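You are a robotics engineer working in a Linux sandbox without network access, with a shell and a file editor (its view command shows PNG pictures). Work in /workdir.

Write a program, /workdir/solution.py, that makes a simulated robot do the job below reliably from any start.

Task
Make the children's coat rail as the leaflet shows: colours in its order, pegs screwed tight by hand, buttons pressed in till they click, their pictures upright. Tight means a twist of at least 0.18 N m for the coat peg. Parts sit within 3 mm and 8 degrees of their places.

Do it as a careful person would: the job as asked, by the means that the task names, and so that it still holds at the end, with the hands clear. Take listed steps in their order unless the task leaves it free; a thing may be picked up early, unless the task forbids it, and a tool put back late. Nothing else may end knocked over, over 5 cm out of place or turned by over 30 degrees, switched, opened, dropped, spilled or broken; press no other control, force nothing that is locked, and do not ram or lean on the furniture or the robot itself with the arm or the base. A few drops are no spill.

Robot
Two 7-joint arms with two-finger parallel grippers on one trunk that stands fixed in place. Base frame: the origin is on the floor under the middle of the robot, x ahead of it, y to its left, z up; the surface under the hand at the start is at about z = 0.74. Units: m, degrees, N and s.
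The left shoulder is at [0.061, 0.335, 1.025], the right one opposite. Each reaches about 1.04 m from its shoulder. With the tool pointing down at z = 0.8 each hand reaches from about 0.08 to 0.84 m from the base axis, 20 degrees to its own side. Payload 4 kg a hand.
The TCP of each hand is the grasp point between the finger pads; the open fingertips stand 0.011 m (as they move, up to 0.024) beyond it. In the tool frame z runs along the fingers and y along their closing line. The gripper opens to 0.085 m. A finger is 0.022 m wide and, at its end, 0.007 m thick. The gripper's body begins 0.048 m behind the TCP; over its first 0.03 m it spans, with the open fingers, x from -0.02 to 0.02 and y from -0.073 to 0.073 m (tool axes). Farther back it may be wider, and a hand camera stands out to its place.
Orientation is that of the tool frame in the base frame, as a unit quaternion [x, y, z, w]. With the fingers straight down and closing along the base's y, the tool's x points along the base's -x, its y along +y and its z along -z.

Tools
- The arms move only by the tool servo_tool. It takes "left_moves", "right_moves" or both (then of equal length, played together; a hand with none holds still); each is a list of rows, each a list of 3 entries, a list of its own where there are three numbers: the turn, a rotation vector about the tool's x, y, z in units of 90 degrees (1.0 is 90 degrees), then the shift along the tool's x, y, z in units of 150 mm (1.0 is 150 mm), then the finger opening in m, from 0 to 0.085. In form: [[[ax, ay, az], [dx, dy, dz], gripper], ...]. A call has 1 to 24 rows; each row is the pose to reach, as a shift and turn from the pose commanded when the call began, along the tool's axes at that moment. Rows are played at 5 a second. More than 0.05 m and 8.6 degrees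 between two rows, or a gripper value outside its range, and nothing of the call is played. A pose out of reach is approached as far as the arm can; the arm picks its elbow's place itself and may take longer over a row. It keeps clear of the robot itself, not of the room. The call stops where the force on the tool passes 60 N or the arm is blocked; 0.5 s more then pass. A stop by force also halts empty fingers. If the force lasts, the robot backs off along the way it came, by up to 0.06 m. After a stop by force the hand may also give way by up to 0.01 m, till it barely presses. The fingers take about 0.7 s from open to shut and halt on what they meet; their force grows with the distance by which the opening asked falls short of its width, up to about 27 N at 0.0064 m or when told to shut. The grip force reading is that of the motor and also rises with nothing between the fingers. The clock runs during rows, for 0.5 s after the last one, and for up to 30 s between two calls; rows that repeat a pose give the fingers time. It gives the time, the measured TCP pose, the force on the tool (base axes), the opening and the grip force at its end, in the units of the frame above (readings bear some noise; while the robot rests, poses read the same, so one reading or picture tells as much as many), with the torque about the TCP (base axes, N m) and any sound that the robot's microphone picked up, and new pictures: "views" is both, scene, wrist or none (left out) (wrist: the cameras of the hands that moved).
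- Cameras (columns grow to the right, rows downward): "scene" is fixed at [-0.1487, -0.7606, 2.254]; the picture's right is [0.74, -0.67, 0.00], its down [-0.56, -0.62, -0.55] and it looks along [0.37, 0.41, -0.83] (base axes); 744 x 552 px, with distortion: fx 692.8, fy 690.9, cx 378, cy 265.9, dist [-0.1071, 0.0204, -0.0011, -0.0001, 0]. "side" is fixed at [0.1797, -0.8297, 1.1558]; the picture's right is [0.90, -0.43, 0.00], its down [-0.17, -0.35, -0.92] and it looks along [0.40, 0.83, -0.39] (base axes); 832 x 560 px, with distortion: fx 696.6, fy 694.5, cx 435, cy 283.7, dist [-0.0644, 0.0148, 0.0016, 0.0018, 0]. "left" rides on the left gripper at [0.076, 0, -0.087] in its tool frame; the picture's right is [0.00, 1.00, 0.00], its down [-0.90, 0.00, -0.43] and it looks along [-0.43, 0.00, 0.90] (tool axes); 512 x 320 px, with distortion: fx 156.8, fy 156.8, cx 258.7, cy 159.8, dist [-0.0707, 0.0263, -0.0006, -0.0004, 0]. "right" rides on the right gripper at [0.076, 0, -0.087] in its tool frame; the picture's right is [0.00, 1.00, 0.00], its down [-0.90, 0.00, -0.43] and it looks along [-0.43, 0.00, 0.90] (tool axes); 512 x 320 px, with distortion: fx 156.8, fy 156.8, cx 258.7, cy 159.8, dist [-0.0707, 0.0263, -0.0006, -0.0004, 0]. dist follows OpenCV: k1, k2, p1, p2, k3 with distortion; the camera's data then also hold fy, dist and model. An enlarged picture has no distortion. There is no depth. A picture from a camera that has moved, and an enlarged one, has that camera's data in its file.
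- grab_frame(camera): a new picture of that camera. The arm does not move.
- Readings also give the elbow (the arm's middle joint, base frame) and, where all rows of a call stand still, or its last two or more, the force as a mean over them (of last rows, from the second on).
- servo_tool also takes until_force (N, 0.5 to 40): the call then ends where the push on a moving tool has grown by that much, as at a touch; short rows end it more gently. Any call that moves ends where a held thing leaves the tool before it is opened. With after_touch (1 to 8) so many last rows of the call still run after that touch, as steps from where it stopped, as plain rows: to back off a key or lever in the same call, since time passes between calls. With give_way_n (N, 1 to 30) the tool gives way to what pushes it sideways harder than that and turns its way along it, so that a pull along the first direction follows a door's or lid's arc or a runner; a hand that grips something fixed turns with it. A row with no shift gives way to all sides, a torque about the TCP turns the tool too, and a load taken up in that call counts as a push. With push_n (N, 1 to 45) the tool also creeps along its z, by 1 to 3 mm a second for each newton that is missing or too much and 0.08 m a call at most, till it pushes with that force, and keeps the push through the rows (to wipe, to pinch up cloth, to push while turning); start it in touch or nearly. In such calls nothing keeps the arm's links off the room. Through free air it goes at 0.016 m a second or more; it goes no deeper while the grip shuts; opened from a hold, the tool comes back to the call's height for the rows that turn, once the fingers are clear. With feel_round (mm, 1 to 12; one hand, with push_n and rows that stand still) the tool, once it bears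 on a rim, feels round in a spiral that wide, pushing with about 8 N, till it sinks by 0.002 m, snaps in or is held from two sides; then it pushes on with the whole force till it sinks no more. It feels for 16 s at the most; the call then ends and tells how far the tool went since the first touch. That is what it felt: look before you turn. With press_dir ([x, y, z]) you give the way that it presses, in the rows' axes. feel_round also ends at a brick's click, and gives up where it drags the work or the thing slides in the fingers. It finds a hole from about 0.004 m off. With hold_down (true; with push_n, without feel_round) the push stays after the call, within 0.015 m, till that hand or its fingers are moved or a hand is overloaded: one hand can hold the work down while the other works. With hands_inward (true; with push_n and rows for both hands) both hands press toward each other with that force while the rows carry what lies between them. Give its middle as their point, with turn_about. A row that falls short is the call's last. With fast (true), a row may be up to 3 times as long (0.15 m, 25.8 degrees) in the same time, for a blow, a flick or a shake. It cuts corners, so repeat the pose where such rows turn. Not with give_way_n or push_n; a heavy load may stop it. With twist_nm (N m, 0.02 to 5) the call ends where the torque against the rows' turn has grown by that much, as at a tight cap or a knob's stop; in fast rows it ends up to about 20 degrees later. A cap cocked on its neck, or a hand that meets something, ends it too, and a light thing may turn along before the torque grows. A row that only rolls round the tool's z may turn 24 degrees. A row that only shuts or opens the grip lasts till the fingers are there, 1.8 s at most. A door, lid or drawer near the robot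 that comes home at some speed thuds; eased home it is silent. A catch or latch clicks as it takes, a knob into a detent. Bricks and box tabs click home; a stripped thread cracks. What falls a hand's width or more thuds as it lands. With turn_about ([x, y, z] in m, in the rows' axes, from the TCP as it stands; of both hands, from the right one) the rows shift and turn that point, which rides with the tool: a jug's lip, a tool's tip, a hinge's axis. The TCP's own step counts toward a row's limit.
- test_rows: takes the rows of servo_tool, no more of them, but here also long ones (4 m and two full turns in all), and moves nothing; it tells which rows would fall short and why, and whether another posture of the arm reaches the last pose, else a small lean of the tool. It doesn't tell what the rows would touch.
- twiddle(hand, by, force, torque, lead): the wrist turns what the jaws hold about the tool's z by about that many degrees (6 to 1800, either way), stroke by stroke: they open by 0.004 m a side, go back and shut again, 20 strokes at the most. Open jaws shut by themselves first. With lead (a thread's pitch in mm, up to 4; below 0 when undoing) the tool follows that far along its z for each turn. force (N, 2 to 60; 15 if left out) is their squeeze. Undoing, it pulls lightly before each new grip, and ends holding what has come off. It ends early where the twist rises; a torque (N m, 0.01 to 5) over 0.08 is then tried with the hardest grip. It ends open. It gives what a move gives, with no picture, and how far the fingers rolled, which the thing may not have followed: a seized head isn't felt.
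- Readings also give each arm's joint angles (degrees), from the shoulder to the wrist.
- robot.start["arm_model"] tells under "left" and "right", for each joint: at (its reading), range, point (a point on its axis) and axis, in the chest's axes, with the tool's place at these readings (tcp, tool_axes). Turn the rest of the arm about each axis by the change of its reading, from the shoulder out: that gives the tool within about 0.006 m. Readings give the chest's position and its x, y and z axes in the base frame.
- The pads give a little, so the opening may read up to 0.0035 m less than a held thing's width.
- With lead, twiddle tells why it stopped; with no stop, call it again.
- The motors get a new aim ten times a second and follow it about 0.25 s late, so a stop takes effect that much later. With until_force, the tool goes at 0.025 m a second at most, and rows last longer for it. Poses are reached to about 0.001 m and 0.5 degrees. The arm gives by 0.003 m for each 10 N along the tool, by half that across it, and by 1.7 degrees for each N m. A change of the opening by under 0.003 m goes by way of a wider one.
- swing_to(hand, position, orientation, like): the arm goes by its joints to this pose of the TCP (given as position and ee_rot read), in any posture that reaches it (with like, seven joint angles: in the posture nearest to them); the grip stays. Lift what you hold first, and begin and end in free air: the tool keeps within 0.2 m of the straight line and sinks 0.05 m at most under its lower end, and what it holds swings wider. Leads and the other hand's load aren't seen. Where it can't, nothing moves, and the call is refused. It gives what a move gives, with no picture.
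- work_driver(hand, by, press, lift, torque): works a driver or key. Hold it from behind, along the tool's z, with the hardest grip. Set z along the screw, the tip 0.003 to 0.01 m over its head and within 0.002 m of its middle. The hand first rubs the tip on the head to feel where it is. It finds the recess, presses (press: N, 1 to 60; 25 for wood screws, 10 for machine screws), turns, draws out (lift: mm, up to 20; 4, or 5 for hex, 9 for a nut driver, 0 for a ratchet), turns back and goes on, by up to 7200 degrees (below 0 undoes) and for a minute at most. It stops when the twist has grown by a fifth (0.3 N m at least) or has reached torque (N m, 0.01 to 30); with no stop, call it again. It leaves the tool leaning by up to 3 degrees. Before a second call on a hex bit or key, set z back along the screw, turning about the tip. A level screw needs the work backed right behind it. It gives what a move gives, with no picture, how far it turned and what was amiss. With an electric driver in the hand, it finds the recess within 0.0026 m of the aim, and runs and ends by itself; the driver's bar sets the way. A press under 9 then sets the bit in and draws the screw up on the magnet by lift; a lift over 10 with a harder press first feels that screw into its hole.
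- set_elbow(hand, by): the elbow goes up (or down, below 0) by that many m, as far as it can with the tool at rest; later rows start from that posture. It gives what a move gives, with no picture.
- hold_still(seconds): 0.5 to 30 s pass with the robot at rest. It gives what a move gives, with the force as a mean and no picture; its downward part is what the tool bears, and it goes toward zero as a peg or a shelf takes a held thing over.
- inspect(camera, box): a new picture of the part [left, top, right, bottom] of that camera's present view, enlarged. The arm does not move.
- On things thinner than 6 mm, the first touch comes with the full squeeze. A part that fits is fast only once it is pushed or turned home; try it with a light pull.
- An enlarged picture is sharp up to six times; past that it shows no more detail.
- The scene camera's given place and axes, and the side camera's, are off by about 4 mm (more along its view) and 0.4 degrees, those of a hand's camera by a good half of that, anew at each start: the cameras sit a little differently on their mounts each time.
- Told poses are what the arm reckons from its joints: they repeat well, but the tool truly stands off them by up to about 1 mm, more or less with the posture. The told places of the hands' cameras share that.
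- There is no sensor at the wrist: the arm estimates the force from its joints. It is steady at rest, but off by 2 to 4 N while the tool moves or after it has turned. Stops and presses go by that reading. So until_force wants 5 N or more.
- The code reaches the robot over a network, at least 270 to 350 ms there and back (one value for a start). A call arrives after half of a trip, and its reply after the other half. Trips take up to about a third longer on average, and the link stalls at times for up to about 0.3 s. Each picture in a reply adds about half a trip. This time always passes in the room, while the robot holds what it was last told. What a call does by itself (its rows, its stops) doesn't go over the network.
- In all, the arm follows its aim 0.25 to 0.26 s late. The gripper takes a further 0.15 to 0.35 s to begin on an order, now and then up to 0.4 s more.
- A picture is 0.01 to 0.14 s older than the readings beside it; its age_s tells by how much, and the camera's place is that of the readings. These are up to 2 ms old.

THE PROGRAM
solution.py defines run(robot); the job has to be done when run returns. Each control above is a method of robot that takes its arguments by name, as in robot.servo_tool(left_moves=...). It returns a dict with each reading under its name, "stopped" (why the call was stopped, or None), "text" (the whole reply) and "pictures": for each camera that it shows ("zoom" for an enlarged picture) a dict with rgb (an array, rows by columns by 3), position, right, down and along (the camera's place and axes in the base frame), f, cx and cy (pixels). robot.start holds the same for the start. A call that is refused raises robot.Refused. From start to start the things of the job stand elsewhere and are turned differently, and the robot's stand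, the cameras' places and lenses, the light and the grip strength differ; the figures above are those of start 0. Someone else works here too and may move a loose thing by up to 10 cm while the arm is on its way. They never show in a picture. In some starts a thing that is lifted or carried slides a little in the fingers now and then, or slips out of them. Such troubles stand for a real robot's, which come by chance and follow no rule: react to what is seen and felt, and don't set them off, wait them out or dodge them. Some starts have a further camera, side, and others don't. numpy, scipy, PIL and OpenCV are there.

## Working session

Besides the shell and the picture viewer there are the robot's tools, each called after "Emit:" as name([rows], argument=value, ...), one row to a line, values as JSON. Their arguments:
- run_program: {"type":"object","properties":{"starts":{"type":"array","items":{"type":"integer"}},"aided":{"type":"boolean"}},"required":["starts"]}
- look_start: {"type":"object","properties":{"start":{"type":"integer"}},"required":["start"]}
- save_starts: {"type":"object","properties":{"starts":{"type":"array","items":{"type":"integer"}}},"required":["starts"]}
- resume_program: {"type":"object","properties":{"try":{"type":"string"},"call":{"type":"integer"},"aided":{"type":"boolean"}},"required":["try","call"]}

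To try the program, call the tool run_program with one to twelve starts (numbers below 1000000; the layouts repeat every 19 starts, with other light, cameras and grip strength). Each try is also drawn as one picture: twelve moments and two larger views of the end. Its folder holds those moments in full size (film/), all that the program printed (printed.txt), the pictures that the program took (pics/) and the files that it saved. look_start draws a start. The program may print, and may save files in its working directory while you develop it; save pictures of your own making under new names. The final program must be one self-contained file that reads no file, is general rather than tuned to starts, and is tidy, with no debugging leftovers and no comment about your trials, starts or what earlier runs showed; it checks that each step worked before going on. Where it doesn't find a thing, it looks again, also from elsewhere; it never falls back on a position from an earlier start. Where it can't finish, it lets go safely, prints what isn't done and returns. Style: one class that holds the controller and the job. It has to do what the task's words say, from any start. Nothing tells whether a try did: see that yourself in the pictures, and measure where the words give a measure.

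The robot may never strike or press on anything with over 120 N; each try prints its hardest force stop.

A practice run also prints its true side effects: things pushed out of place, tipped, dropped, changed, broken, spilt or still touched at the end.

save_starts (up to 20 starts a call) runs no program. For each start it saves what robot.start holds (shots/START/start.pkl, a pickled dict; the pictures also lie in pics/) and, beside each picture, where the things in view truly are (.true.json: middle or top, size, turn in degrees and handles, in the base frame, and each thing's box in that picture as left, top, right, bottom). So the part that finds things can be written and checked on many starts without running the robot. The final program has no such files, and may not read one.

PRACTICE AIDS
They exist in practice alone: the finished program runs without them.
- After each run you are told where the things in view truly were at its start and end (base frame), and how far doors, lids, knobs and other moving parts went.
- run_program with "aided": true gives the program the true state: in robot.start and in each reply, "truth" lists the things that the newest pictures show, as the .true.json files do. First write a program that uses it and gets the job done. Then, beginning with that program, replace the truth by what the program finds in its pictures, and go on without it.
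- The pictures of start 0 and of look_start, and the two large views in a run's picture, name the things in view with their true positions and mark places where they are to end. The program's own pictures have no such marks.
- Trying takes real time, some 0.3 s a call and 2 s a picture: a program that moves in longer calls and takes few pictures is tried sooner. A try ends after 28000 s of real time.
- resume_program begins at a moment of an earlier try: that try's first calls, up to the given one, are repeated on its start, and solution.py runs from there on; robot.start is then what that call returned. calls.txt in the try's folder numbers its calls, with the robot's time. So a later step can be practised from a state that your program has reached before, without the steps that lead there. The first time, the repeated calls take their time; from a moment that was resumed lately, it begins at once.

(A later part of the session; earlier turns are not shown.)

Emit:
run_program(starts=[57,58,59,60,62,64,65,66,67,69,71,72])

```text
start 57: the program ran to its end; ended at 1624 s after 635 calls; force stops 0; side effects: none; picture: runs/020_start57/film.png
truly, at the start (base frame, m): red collar middle [0.582, 0.257, 0.754], turned 179.0 degrees; yellow collar middle [0.675, 0.232, 0.754], turned -102.0 degrees; green collar middle [0.732, 0.034, 0.754], turned -91.0 degrees; blue collar middle [0.663, 0.065, 0.754], turned -2.0 degrees; purple collar middle [0.678, 0.392, 0.752], turned -179.0 degrees; coat peg middle [0.736, 0.229, 0.779], turned 57.0 degrees; red heart button middle [0.615, -0.353, 0.759], turned 172.0 degrees; coat peg middle [0.664, 0.13, 0.779], turned 110.0 degrees; yellow mushroom button middle [0.428, -0.308, 0.749], turned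 -27.0 degrees; coat peg middle [0.661, -0.054, 0.779], turned 94.0 degrees; green tree button middle [0.593, -0.3, 0.759], turned -80.0 degrees; coat peg middle [0.734, -0.171, 0.779], turned -120.0 degrees; blue boat button middle [0.662, -0.281, 0.759], turned 125.0 degrees; coat peg middle [0.655, -0.215, 0.779], turned 12.0 degrees; purple house button middle [0.477, -0.434, 0.756], turned 5.0 degrees; peg board middle [0.563, -0.015, 0.765], turned -90.0 degrees
truly, at the end (base frame, m): red collar middle [0.539, 0.161, 0.77], turned 134.0 degrees; yellow collar middle [0.539, 0.073, 0.77], turned -59.0 degrees; green collar middle [0.539, -0.015, 0.77], turned -16.0 degrees; blue collar middle [0.539, -0.104, 0.77], turned -17.0 degrees; purple collar middle [0.539, -0.191, 0.77], turned -165.0 degrees; coat peg middle [0.539, 0.161, 0.804], turned 74.0 degrees; red heart button middle [0.591, 0.161, 0.769], turned -90.0 degrees; coat peg middle [0.539, 0.073, 0.804], turned 90.0 degrees; yellow mushroom button middle [0.591, 0.073, 0.769], turned -91.0 degrees; coat peg middle [0.539, -0.015, 0.804], turned 79.0 degrees; green tree button middle [0.591, -0.015, 0.769], turned -90.0 degrees; coat peg middle [0.539, -0.103, 0.804], turned 179.0 degrees; blue boat button middle [0.591, -0.103, 0.769], turned -91.0 degrees; coat peg middle [0.539, -0.191, 0.804], turned -3.0 degrees; purple house button middle [0.591, -0.191, 0.769], turned -91.0 degrees
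purple place, button: it has slipped out of the fingers
green place, collar: it has slipped out of the fingers
The rail is finished.

start 58: the program ran to its end; ended at 1593 s after 601 calls; force stops 0; side effects: none; picture: runs/020_start58/film.png
truly, at the start (base frame, m): red collar middle [0.473, 0.326, 0.744], turned -115.0 degrees; yellow collar middle [0.501, 0.025, 0.752], turned 14.0 degrees; green collar middle [0.582, 0.268, 0.754], turned 104.0 degrees; blue collar middle [0.752, 0.327, 0.754], turned -64.0 degrees; purple collar middle [0.635, 0.409, 0.744], turned -39.0 degrees; coat peg middle [0.78, 0.149, 0.779], turned -62.0 degrees; red heart button middle [0.716, -0.407, 0.759], turned 100.0 degrees; coat peg middle [0.768, 0.094, 0.779], turned -6.0 degrees; yellow mushroom button middle [0.531, -0.376, 0.759], turned 0.0 degrees; coat peg middle [0.756, -0.107, 0.779], turned 54.0 degrees; green tree button middle [0.624, -0.353, 0.759], turned -5.0 degrees; coat peg middle [0.797, -0.255, 0.779], turned -113.0 degrees; blue boat button middle [0.717, -0.335, 0.759], turned 71.0 degrees; coat peg middle [0.743, -0.275, 0.779], turned -90.0 degrees; purple house button middle [0.554, -0.482, 0.749], turned -58.0 degrees; peg board middle [0.613, -0.065, 0.765], turned -90.0 degrees
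truly, at the end (base frame, m): red collar middle [0.59, 0.111, 0.77], turned -115.0 degrees; yellow collar middle [0.589, 0.023, 0.77], turned 11.0 degrees; green collar middle [0.589, -0.065, 0.77], turned 88.0 degrees; blue collar middle [0.589, -0.152, 0.77], turned -18.0 degrees; purple collar middle [0.589, -0.24, 0.77], turned -9.0 degrees; coat peg middle [0.59, 0.111, 0.804], turned -136.0 degrees; red heart button middle [0.642, 0.111, 0.769], turned -90.0 degrees; coat peg middle [0.59, 0.023, 0.804], turned 24.0 degrees; yellow mushroom button middle [0.642, 0.023, 0.769], turned -90.0 degrees; coat peg middle [0.59, -0.065, 0.804], turned -4.0 degrees; green tree button middle [0.642, -0.065, 0.769], turned -90.0 degrees; coat peg middle [0.589, -0.153, 0.804], turned -169.0 degrees; blue boat button middle [0.641, -0.153, 0.769], turned -90.0 degrees; coat peg middle [0.589, -0.241, 0.804], turned -100.0 degrees; purple house button middle [0.641, -0.241, 0.769], turned -91.0 degrees
red place, button: it is not where it was
The rail is finished.

start 59: the program ran to its end; ended at 1570 s after 610 calls; force stops 0; side effects: none; picture: runs/020_start59/film.png
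truly, at the start (base frame, m): red collar middle [0.723, 0.387, 0.754], turned 51.0 degrees; yellow collar middle [0.622, 0.381, 0.754], turned -127.0 degrees; green collar middle [0.417, 0.153, 0.744], turned -27.0 degrees; blue collar middle [0.681, 0.103, 0.754], turned -18.0 degrees; purple collar middle [0.632, 0.486, 0.744], turned 0.0 degrees; coat peg middle [0.752, 0.254, 0.779], turned -18.0 degrees; red heart button middle [0.644, -0.374, 0.755], turned 149.0 degrees; coat peg middle [0.742, 0.168, 0.779], turned -20.0 degrees; yellow mushroom button middle [0.535, -0.233, 0.759], turned 57.0 degrees; coat peg middle [0.685, -0.073, 0.779], turned 127.0 degrees; green tree button middle [0.605, -0.24, 0.759], turned -99.0 degrees; coat peg middle [0.729, -0.126, 0.779], turned 14.0 degrees; blue boat button middle [0.765, -0.264, 0.756], turned 179.0 degrees; coat peg middle [0.786, -0.206, 0.769], turned 78.0 degrees; purple house button middle [0.572, -0.352, 0.759], turned 23.0 degrees; peg board middle [0.563, 0.035, 0.765], turned -90.0 degrees
truly, at the end (base frame, m): red collar middle [0.539, 0.211, 0.77], turned 81.0 degrees; yellow collar middle [0.539, 0.123, 0.77], turned -141.0 degrees; green collar middle [0.539, 0.035, 0.77], turned -12.0 degrees; blue collar middle [0.539, -0.053, 0.77], turned -33.0 degrees; purple collar middle [0.539, -0.141, 0.77], turned -15.0 degrees; coat peg middle [0.539, 0.211, 0.804], turned 15.0 degrees; red heart button middle [0.591, 0.211, 0.769], turned -90.0 degrees; coat peg middle [0.54, 0.123, 0.804], turned -4.0 degrees; yellow mushroom button middle [0.592, 0.123, 0.769], turned -91.0 degrees; coat peg middle [0.54, 0.035, 0.804], turned 113.0 degrees; green tree button middle [0.592, 0.035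, 0.769], turned -90.0 degrees; coat peg middle [0.54, -0.053, 0.804], turned -30.0 degrees; blue boat button middle [0.592, -0.053, 0.769], turned -90.0 degrees; coat peg middle [0.54, -0.141, 0.804], turned 20.0 degrees; purple house button middle [0.592, -0.141, 0.769], turned -90.0 degrees
red place, button: it is not where it was
The rail is finished.

start 60: the program ran to its end; ended at 1450 s after 530 calls; force stops 0; side effects: none; picture: runs/020_start60/film.png
truly, at the start (base frame, m): red collar middle [0.404, 0.313, 0.744], turned 147.0 degrees; yellow collar middle [0.395, 0.124, 0.744], turned -93.0 degrees; green collar middle [0.562, 0.315, 0.754], turned 10.0 degrees; blue collar middle [0.578, 0.423, 0.754], turned -124.0 degrees; purple collar middle [0.722, 0.439, 0.753], turned -133.0 degrees; coat peg middle [0.688, 0.317, 0.779], turned 129.0 degrees; red heart button middle [0.631, -0.35, 0.759], turned 119.0 degrees; coat peg middle [0.669, 0.154, 0.779], turned 58.0 degrees; yellow mushroom button middle [0.448, -0.193, 0.755], turned -172.0 degrees; coat peg middle [0.653, -0.038, 0.779], turned 119.0 degrees; green tree button middle [0.568, -0.271, 0.759], turned 29.0 degrees; coat peg middle [0.748, -0.11, 0.779], turned 23.0 degrees; blue boat button middle [0.65, -0.261, 0.759], turned 61.0 degrees; coat peg middle [0.693, -0.175, 0.779], turned -90.0 degrees; purple house button middle [0.527, -0.334, 0.759], turned 44.0 degrees; peg board middle [0.563, 0.035, 0.765], turned -90.0 degrees
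truly, at the end (base frame, m): red collar middle [0.539, 0.211, 0.77], turned 133.0 degrees; yellow collar middle [0.54, 0.123, 0.77], turned -63.0 degrees; green collar middle [0.539, 0.035, 0.77], turned -5.0 degrees; blue collar middle [0.539, -0.053, 0.77], turned -137.0 degrees; purple collar middle [0.54, -0.141, 0.77], turned -120.0 degrees; coat peg middle [0.54, 0.211, 0.804], turned 110.0 degrees; red heart button middle [0.592, 0.211, 0.769], turned -91.0 degrees; coat peg middle [0.54, 0.123, 0.804], turned 49.0 degrees; yellow mushroom button middle [0.592, 0.123, 0.769], turned -89.0 degrees; coat peg middle [0.54, 0.035, 0.804], turned 108.0 degrees; green tree button middle [0.592, 0.035, 0.769], turned -90.0 degrees; coat peg middle [0.54, -0.053, 0.804], turned -32.0 degrees; blue boat button middle [0.592, -0.053, 0.769], turned -90.0 degrees; coat peg middle [0.54, -0.141, 0.804], turned -101.0 degrees; purple house button middle [0.592, -0.141, 0.769], turned -91.0 degrees
purple place, collar: the fingers did not close on it
The rail is finished.

start 62: the program ran to its end; ended at 1185 s after 697 calls; force stops 0; side effects: none; picture: runs/020_start62/film.png
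truly, at the start (base frame, m): red collar middle [0.533, 0.363, 0.754], turned -65.0 degrees; yellow collar middle [0.741, 0.334, 0.754], turned -55.0 degrees; green collar middle [0.605, 0.395, 0.754], turned -5.0 degrees; blue collar middle [0.452, 0.468, 0.744], turned -108.0 degrees; purple collar middle [0.678, 0.434, 0.754], turned -136.0 degrees; coat peg middle [0.776, 0.241, 0.779], turned 0.0 degrees; red heart button middle [0.674, -0.344, 0.759], turned -148.0 degrees; coat peg middle [0.769, 0.19, 0.779], turned 56.0 degrees; yellow mushroom button middle [0.512, -0.191, 0.759], turned -142.0 degrees; coat peg middle [0.704, -0.032, 0.779], turned -17.0 degrees; green tree button middle [0.643, -0.25, 0.759], turned -80.0 degrees; coat peg middle [0.728, -0.122, 0.779], turned 1.0 degrees; blue boat button middle [0.718, -0.25, 0.759], turned -50.0 degrees; coat peg middle [0.743, -0.175, 0.779], turned -90.0 degrees; purple house button middle [0.497, -0.27, 0.754], turned 165.0 degrees; peg board middle [0.613, 0.035, 0.765], turned -90.0 degrees
truly, at the end (base frame, m): red collar middle [0.533, 0.363, 0.754], turned -65.0 degrees; yellow collar middle [0.741, 0.334, 0.754], turned -55.0 degrees; green collar middle [0.605, 0.395, 0.754], turned -5.0 degrees; blue collar middle [0.452, 0.468, 0.744], turned -108.0 degrees; purple collar middle [0.678, 0.434, 0.754], turned -136.0 degrees; coat peg middle [0.776, 0.241, 0.779], turned 0.0 degrees; red heart button middle [0.599, 0.222, 0.784], turned -73.0 degrees; coat peg middle [0.769, 0.19, 0.779], turned 56.0 degrees; yellow mushroom button middle [0.642, 0.123, 0.769], turned -89.0 degrees; coat peg middle [0.704, -0.032, 0.779], turned -17.0 degrees; green tree button middle [0.642,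 0.035, 0.769], turned -91.0 degrees; coat peg middle [0.728, -0.122, 0.779], turned 1.0 degrees; blue boat button middle [0.642, -0.053, 0.769], turned -89.0 degrees; coat peg middle [0.743, -0.175, 0.779], turned -90.0 degrees; purple house button middle [0.642, -0.141, 0.769], turned -89.0 degrees
red place, button: it has slipped out of the fingers
red place, button: found no way to grasp it
red place, button: found no way to grasp it
red place, button: found no way to grasp it
red place, button: found no way to grasp it
red place, button: found no way to grasp it
red place, button: found no way to grasp it
red place, button: it is not where it was
red place, button: found no way to grasp it
red place, button: it is not where it was
red place, button: found no way to grasp it
red place, button: found no way to grasp it
Not done (counted from the left): button 1, collar 1, collar 2, collar 3, collar 4, collar 5, peg 1, peg 2, peg 3, peg 4, peg 5

start 64: the program ran to its end; ended at 1530 s after 610 calls; force stops 0; side effects: none; picture: runs/020_start64/film.png
truly, at the start (base frame, m): red collar middle [0.677, 0.287, 0.754], turned 122.0 degrees; yellow collar middle [0.727, 0.078, 0.754], turned -150.0 degrees; green collar middle [0.409, 0.045, 0.744], turned 6.0 degrees; blue collar middle [0.476, 0.403, 0.754], turned 81.0 degrees; purple collar middle [0.757, 0.476, 0.744], turned 92.0 degrees; coat peg middle [0.746, 0.218, 0.779], turned 24.0 degrees; red heart button middle [0.633, -0.325, 0.759], turned -65.0 degrees; coat peg middle [0.656, 0.078, 0.779], turned 170.0 degrees; yellow mushroom button middle [0.518, -0.25, 0.759], turned -125.0 degrees; coat peg middle [0.665, 0.006, 0.779], turned 18.0 degrees; green tree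 button middle [0.593, -0.25, 0.759], turned -80.0 degrees; coat peg middle [0.653, -0.087, 0.779], turned 94.0 degrees; blue boat button middle [0.779, -0.223, 0.749], turned -119.0 degrees; coat peg middle [0.757, -0.115, 0.779], turned 62.0 degrees; purple house button middle [0.553, -0.325, 0.759], turned -110.0 degrees; peg board middle [0.563, 0.035, 0.765], turned -90.0 degrees
truly, at the end (base frame, m): red collar middle [0.54, 0.211, 0.77], turned 136.0 degrees; yellow collar middle [0.54, 0.123, 0.77], turned -119.0 degrees; green collar middle [0.539, 0.035, 0.77], turned 21.0 degrees; blue collar middle [0.539, -0.053, 0.77], turned 67.0 degrees; purple collar middle [0.539, -0.141, 0.77], turned 92.0 degrees; coat peg middle [0.539, 0.211, 0.804], turned 56.0 degrees; red heart button middle [0.591, 0.211, 0.769], turned -90.0 degrees; coat peg middle [0.539, 0.123, 0.804], turned 158.0 degrees; yellow mushroom button middle [0.591, 0.123, 0.769], turned -89.0 degrees; coat peg middle [0.539, 0.035, 0.804], turned 7.0 degrees; green tree button middle [0.591, 0.035, 0.769], turned -91.0 degrees; coat peg middle [0.539, -0.053, 0.804], turned 83.0 degrees; blue boat button middle [0.591, -0.053, 0.769], turned -90.0 degrees; coat peg middle [0.539, -0.141, 0.804], turned 2.0 degrees; purple house button middle [0.591, -0.141, 0.769], turned -90.0 degrees
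red place, collar: it is not where it was
The rail is finished.

start 65: the program ran to its end; ended at 1578 s after 598 calls; force stops 0; side effects: none; picture: runs/020_start65/film.png
truly, at the start (base frame, m): red collar middle [0.427, 0.212, 0.744], turned -71.0 degrees; yellow collar middle [0.763, 0.169, 0.754], turned 148.0 degrees; green collar middle [0.47, 0.289, 0.744], turned -128.0 degrees; blue collar middle [0.713, 0.058, 0.754], turned 68.0 degrees; purple collar middle [0.601, 0.465, 0.744], turned -22.0 degrees; coat peg middle [0.771, 0.283, 0.779], turned -160.0 degrees; red heart button middle [0.683, -0.375, 0.759], turned -65.0 degrees; coat peg middle [0.786, 0.095, 0.779], turned -161.0 degrees; yellow mushroom button middle [0.61, -0.341, 0.759], turned 85.0 degrees; coat peg middle [0.8, -0.1, 0.779], turned 114.0 degrees; green tree button middle [0.64, -0.284, 0.759], turned 50.0 degrees; coat peg middle [0.71, -0.119, 0.779], turned -108.0 degrees; blue boat button middle [0.71, -0.315, 0.759], turned 130.0 degrees; coat peg middle [0.72, -0.222, 0.779], turned 62.0 degrees; purple house button middle [0.533, -0.37, 0.759], turned -111.0 degrees; peg board middle [0.613, -0.015, 0.765], turned -90.0 degrees
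truly, at the end (base frame, m): red collar middle [0.589, 0.161, 0.77], turned -85.0 degrees; yellow collar middle [0.59, 0.074, 0.77], turned -152.0 degrees; green collar middle [0.589, -0.015, 0.77], turned -142.0 degrees; blue collar middle [0.589, -0.102, 0.77], turned 130.0 degrees; purple collar middle [0.589, -0.19, 0.77], turned -7.0 degrees; coat peg middle [0.589, 0.162, 0.804], turned -146.0 degrees; red heart button middle [0.641, 0.162, 0.769], turned -91.0 degrees; coat peg middle [0.589, 0.074, 0.804], turned -114.0 degrees; yellow mushroom button middle [0.641, 0.074, 0.769], turned -91.0 degrees; coat peg middle [0.589, -0.014, 0.804], turned 56.0 degrees; green tree button middle [0.641, -0.014, 0.769], turned -90.0 degrees; coat peg middle [0.589, -0.102, 0.804], turned -120.0 degrees; blue boat button middle [0.641, -0.102, 0.769], turned -90.0 degrees; coat peg middle [0.589, -0.19, 0.804], turned 46.0 degrees; purple house button middle [0.641, -0.19, 0.769], turned -91.0 degrees
yellow place, button: it is not where it was
The rail is finished.

start 66: the program ran to its end; ended at 1464 s after 536 calls; force stops 0; side effects: none; picture: runs/020_start66/film.png
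truly, at the start (base frame, m): red collar middle [0.38, 0.169, 0.744], turned -112.0 degrees; yellow collar middle [0.509, 0.522, 0.744], turned 81.0 degrees; green collar middle [0.414, 0.04, 0.744], turned 130.0 degrees; blue collar middle [0.449, 0.304, 0.751], turned 11.0 degrees; purple collar middle [0.667, 0.474, 0.744], turned -88.0 degrees; coat peg middle [0.655, 0.236, 0.779], turned 133.0 degrees; red heart button middle [0.633, -0.325, 0.759], turned -65.0 degrees; coat peg middle [0.659, 0.102, 0.779], turned -43.0 degrees; yellow mushroom button middle [0.471, -0.259, 0.759], turned 165.0 degrees; coat peg middle [0.664, -0.005, 0.779], turned -67.0 degrees; green tree button middle [0.593, -0.25, 0.759], turned -80.0 degrees; coat peg middle [0.657, -0.085, 0.779], turned 114.0 degrees; blue boat button middle [0.741, -0.253, 0.759], turned 150.0 degrees; coat peg middle [0.671, -0.151, 0.779], turned -57.0 degrees; purple house button middle [0.561, -0.402, 0.749], turned -143.0 degrees; peg board middle [0.563, 0.035, 0.765], turned -90.0 degrees
truly, at the end (base frame, m): red collar middle [0.539, 0.211, 0.77], turned -128.0 degrees; yellow collar middle [0.539, 0.123, 0.77], turned 67.0 degrees; green collar middle [0.539, 0.036, 0.77], turned 144.0 degrees; blue collar middle [0.539, -0.053, 0.77], turned 10.0 degrees; purple collar middle [0.539, -0.141, 0.77], turned -104.0 degrees; coat peg middle [0.539, 0.211, 0.804], turned 119.0 degrees; red heart button middle [0.591, 0.211, 0.769], turned -91.0 degrees; coat peg middle [0.539, 0.123, 0.804], turned -54.0 degrees; yellow mushroom button middle [0.591, 0.123, 0.769], turned -89.0 degrees; coat peg middle [0.539, 0.035, 0.804], turned -77.0 degrees; green tree button middle [0.591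, 0.035, 0.769], turned -90.0 degrees; coat peg middle [0.539, -0.053, 0.804], turned 101.0 degrees; blue boat button middle [0.591, -0.053, 0.769], turned -90.0 degrees; coat peg middle [0.539, -0.141, 0.804], turned -73.0 degrees; purple house button middle [0.591, -0.141, 0.769], turned -90.0 degrees
The rail is finished.

start 67: the program ran to its end; ended at 1530 s after 570 calls; force stops 0; side effects: none; picture: runs/020_start67/film.png
truly, at the start (base frame, m): red collar middle [0.682, 0.26, 0.754], turned 151.0 degrees; yellow collar middle [0.363, 0.397, 0.744], turned 110.0 degrees; green collar middle [0.732, 0.123, 0.754], turned -175.0 degrees; blue collar middle [0.517, 0.316, 0.754], turned 107.0 degrees; purple collar middle [0.448, 0.27, 0.751], turned 93.0 degrees; coat peg middle [0.749, 0.237, 0.779], turned -27.0 degrees; red heart button middle [0.665, -0.448, 0.749], turned 91.0 degrees; coat peg middle [0.688, 0.066, 0.779], turned -4.0 degrees; yellow mushroom button middle [0.482, -0.349, 0.759], turned 97.0 degrees; coat peg middle [0.689, -0.045, 0.779], turned 95.0 degrees; green tree button middle [0.614, -0.343, 0.759], turned -81.0 degrees; coat peg middle [0.726, -0.15, 0.779], turned 109.0 degrees; blue boat button middle [0.722, -0.346, 0.759], turned 92.0 degrees; coat peg middle [0.777, -0.269, 0.769], turned -62.0 degrees; purple house button middle [0.553, -0.375, 0.759], turned -110.0 degrees; peg board middle [0.563, -0.015, 0.765], turned -90.0 degrees
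truly, at the end (base frame, m): red collar middle [0.539, 0.162, 0.77], turned 151.0 degrees; yellow collar middle [0.539, 0.074, 0.77], turned 95.0 degrees; green collar middle [0.539, -0.015, 0.77], turned -164.0 degrees; blue collar middle [0.539, -0.103, 0.77], turned 92.0 degrees; purple collar middle [0.539, -0.19, 0.77], turned 152.0 degrees; coat peg middle [0.539, 0.162, 0.804], turned 5.0 degrees; red heart button middle [0.591, 0.162, 0.769], turned -90.0 degrees; coat peg middle [0.539, 0.074, 0.804], turned -14.0 degrees; yellow mushroom button middle [0.591, 0.074, 0.769], turned -92.0 degrees; coat peg middle [0.539, -0.014, 0.804], turned 37.0 degrees; green tree button middle [0.591, -0.014, 0.769], turned -90.0 degrees; coat peg middle [0.54, -0.102, 0.804], turned 49.0 degrees; blue boat button middle [0.592, -0.102, 0.769], turned -90.0 degrees; coat peg middle [0.54, -0.19, 0.804], turned -119.0 degrees; purple house button middle [0.592, -0.19, 0.769], turned -90.0 degrees
The rail is finished.

start 69: the program ran to its end; ended at 1642 s after 646 calls; force stops 0; side effects: none; picture: runs/020_start69/film.png
truly, at the start (base frame, m): red collar middle [0.613, 0.343, 0.754], turned -160.0 degrees; yellow collar middle [0.504, 0.162, 0.753], turned -162.0 degrees; green collar middle [0.503, 0.258, 0.753], turned 4.0 degrees; blue collar middle [0.621, 0.509, 0.744], turned -142.0 degrees; purple collar middle [0.731, 0.527, 0.744], turned 135.0 degrees; coat peg middle [0.768, 0.167, 0.779], turned -144.0 degrees; red heart button middle [0.699, -0.407, 0.749], turned -37.0 degrees; coat peg middle [0.73, 0.113, 0.779], turned 34.0 degrees; yellow mushroom button middle [0.487, -0.271, 0.749], turned 15.0 degrees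; coat peg middle [0.734, -0.003, 0.779], turned 60.0 degrees; green tree button middle [0.655, -0.235, 0.759], turned -115.0 degrees; coat peg middle [0.745, -0.126, 0.779], turned -62.0 degrees; blue boat button middle [0.697, -0.308, 0.759], turned -163.0 degrees; coat peg middle [0.79, -0.217, 0.779], turned -44.0 degrees; purple house button middle [0.57, -0.397, 0.749], turned -41.0 degrees; shoe proofer bottle middle [0.69, -0.8, 0.912], turned -180.0 degrees
truly, at the end (base frame, m): red collar middle [0.589, 0.212, 0.77], turned -175.0 degrees; yellow collar middle [0.589, 0.123, 0.77], turned 140.0 degrees; green collar middle [0.589, 0.036, 0.77], turned 20.0 degrees; blue collar middle [0.589, -0.052, 0.77], turned 179.0 degrees; purple collar middle [0.59, -0.14, 0.77], turned 150.0 degrees; coat peg middle [0.589, 0.211, 0.804], turned -123.0 degrees; red heart button middle [0.641, 0.211, 0.769], turned -90.0 degrees; coat peg middle [0.589, 0.123, 0.804], turned 63.0 degrees; yellow mushroom button middle [0.641, 0.123, 0.769], turned -90.0 degrees; coat peg middle [0.589, 0.035, 0.804], turned -10.0 degrees; green tree button middle [0.641, 0.035, 0.769], turned -90.0 degrees; coat peg middle [0.589, -0.053, 0.804], turned -119.0 degrees; blue boat button middle [0.641, -0.053, 0.769], turned -89.0 degrees; coat peg middle [0.589, -0.141, 0.804], turned -91.0 degrees; purple house button middle [0.641, -0.141, 0.769], turned -92.0 degrees
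red place, button: it has slipped out of the fingers
green place, button: it is not where it was
yellow place, collar: it has slipped out of the fingers
The rail is finished.

start 71: the program ran to its end; ended at 1437 s after 527 calls; force stops 0; side effects: none; picture: runs/020_start71/film.png
truly, at the start (base frame, m): red collar middle [0.552, 0.375, 0.744], turned 173.0 degrees; yellow collar middle [0.704, 0.305, 0.754], turned -172.0 degrees; green collar middle [0.675, 0.002, 0.754], turned 105.0 degrees; blue collar middle [0.408, -0.012, 0.744], turned -166.0 degrees; purple collar middle [0.671, 0.24, 0.754], turned -9.0 degrees; coat peg middle [0.752, 0.173, 0.779], turned 136.0 degrees; red heart button middle [0.626, -0.506, 0.749], turned 8.0 degrees; coat peg middle [0.741, 0.054, 0.779], turned 122.0 degrees; yellow mushroom button middle [0.47, -0.325, 0.759], turned 122.0 degrees; coat peg middle [0.657, -0.136, 0.779], turned 82.0 degrees; green tree button middle [0.593, -0.35, 0.759], turned -80.0 degrees; coat peg middle [0.664, -0.271, 0.779], turned 145.0 degrees; blue boat button middle [0.651, -0.369, 0.759], turned 7.0 degrees; coat peg middle [0.778, -0.308, 0.769], turned -110.0 degrees; purple house button middle [0.503, -0.434, 0.759], turned 10.0 degrees; peg board middle [0.563, -0.065, 0.765], turned -90.0 degrees
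truly, at the end (base frame, m): red collar middle [0.539, 0.111, 0.77], turned 159.0 degrees; yellow collar middle [0.539, 0.024, 0.77], turned -172.0 degrees; green collar middle [0.539, -0.065, 0.77], turned 90.0 degrees; blue collar middle [0.539, -0.153, 0.77], turned -151.0 degrees; purple collar middle [0.539, -0.241, 0.77], turned 6.0 degrees; coat peg middle [0.539, 0.111, 0.804], turned 170.0 degrees; red heart button middle [0.591, 0.111, 0.769], turned -90.0 degrees; coat peg middle [0.539, 0.023, 0.804], turned 171.0 degrees; yellow mushroom button middle [0.591, 0.023, 0.769], turned -90.0 degrees; coat peg middle [0.539, -0.065, 0.804], turned 68.0 degrees; green tree button middle [0.591, -0.065, 0.769], turned -91.0 degrees; coat peg middle [0.539, -0.153, 0.804], turned 137.0 degrees; blue boat button middle [0.591, -0.153, 0.769], turned -90.0 degrees; coat peg middle [0.539, -0.241, 0.804], turned -90.0 degrees; purple house button middle [0.591, -0.241, 0.769], turned -90.0 degrees
The rail is finished.

start 72: the program ran to its end; ended at 1614 s after 614 calls; force stops 0; side effects: none; picture: runs/020_start72/film.png
truly, at the start (base frame, m): red collar middle [0.573, 0.338, 0.753], turned 167.0 degrees; yellow collar middle [0.753, 0.396, 0.744], turned -75.0 degrees; green collar middle [0.793, 0.268, 0.754], turned -7.0 degrees; blue collar middle [0.511, 0.175, 0.754], turned -145.0 degrees; purple collar middle [0.661, 0.312, 0.754], turned 5.0 degrees; coat peg middle [0.804, 0.172, 0.779], turned 150.0 degrees; red heart button middle [0.69, -0.483, 0.749], turned 31.0 degrees; coat peg middle [0.711, 0.047, 0.779], turned -51.0 degrees; yellow mushroom button middle [0.528, -0.341, 0.759], turned -179.0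 degrees; coat peg middle [0.773, -0.168, 0.779], turned 134.0 degrees; green tree button middle [0.643, -0.35, 0.759], turned -80.0 degrees; coat peg middle [0.713, -0.209, 0.779], turned 9.0 degrees; blue boat button middle [0.744, -0.358, 0.759], turned 10.0 degrees; coat peg middle [0.727, -0.281, 0.779], turned 33.0 degrees; purple house button middle [0.537, -0.444, 0.759], turned -74.0 degrees; peg board middle [0.613, -0.065, 0.765], turned -90.0 degrees
truly, at the end (base frame, m): red collar middle [0.589, 0.111, 0.77], turned 149.0 degrees; yellow collar middle [0.59, 0.023, 0.77], turned -75.0 degrees; green collar middle [0.589, -0.065, 0.77], turned 50.0 degrees; blue collar middle [0.589, -0.153, 0.77], turned -131.0 degrees; purple collar middle [0.589, -0.24, 0.77], turned 13.0 degrees; coat peg middle [0.589, 0.111, 0.804], turned -179.0 degrees; red heart button middle [0.641, 0.111, 0.769], turned -90.0 degrees; coat peg middle [0.589, 0.023, 0.804], turned -24.0 degrees; yellow mushroom button middle [0.641, 0.023, 0.769], turned -91.0 degrees; coat peg middle [0.589, -0.065, 0.804], turned 78.0 degrees; green tree button middle [0.641, -0.065, 0.769], turned -90.0 degrees; coat peg middle [0.589, -0.153, 0.804], turned -4.0 degrees; blue boat button middle [0.641, -0.153, 0.769], turned -90.0 degrees; coat peg middle [0.59, -0.241, 0.804], turned 21.0 degrees; purple house button middle [0.642, -0.241, 0.769], turned -92.0 degrees
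purple place, button: it is not where it was
purple place, collar: it has slipped out of the fingers
The rail is finished.
```

```bash
cd /workdir; ls; ls dev runs | head -150; cmp job.py solution.py && echo same; ls runs/020_start62; cat runs/020_start62/printed.txt
```

```text
__pycache__
dev
job.py
pics
runs
shots
solution.py
start0
tools_truth.py
dev:
__pycache__
ba.py
cam.py
collars.png
fd_a.log
fd_a.pkl
fd_b.log
fd_b.pkl
fitik.py
flip_sheet.png
flipcheck.py
flipdata.py
flipmock.py
flipmodel.py
fm_a.log
fm_b.log
job_v1.py
job_v2.py
job_v2b.py
job_v3.py
job_v4.py
job_v5.py
job_v6.py
job_v7.py
job_v8.py
kin.py
lg.sh
lib.py
make.py
meet.py
meet2.py
mock.py
mont.py
plan_view.py
prof.py
prof2.py
rec.py
replay.py
s48.py
s48_fit.png
s48_sheet.png
s48_sheet2.png
s48_sheet3.png
s48_sheet4.png
s48_sheet5.png
scen1.py
scen2.py
scen3.py
slid.py
stress.py
t_col.py
t_exam.py
t_gap.py
t_grip.py
t_mask.py
t_prof.py
t_prof2.py
t_show.py
t_track.py
t_wb.py
t_wb2.py
trailer.py
under.png
vis.py

runs:
002_start0
003_start0
004_start0
005_start0
006_start0
006_start1
006_start10
006_start16
006_start2
007_start6
008_start0
009_start0
009_start5
010_start0
010_start4
010_start9
011_start0
011_start16
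011_start4
011_start9
012_start2
012_start7
012_start9
013_start2
013_start7
013_start9
014_start20
014_start21
014_start24
014_start26
014_start27
014_start28
014_start31
014_start33
015_start23
015_start30
015_start37
016_start23
016_start30
016_start37
017_start38
017_start40
017_start41
017_start42
017_start44
017_start48
017_start49
017_start51
017_start53
017_start54
017_start55
017_start56
018_start48
019_start20
019_start24
019_start26
020_start57
020_start58
020_start59
020_start60
020_start62
020_start64
020_start65
020_start66
020_start67
020_start69
020_start71
020_start72
same
calls.txt
film
film.png
pics
printed.txt
solution.py
red place, button: it has slipped out of the fingers
red place, button: found no way to grasp it
red place, button: found no way to grasp it
red place, button: found no way to grasp it
red place, button: found no way to grasp it
red place, button: found no way to grasp it
red place, button: found no way to grasp it
red place, button: it is not where it was
red place, button: found no way to grasp it
red place, button: it is not where it was
red place, button: found no way to grasp it
red place, button: found no way to grasp it
Not done (counted from the left): button 1, collar 1, collar 2, collar 3, collar 4, collar 5, peg 1, peg 2, peg 3, peg 4, peg 5
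```

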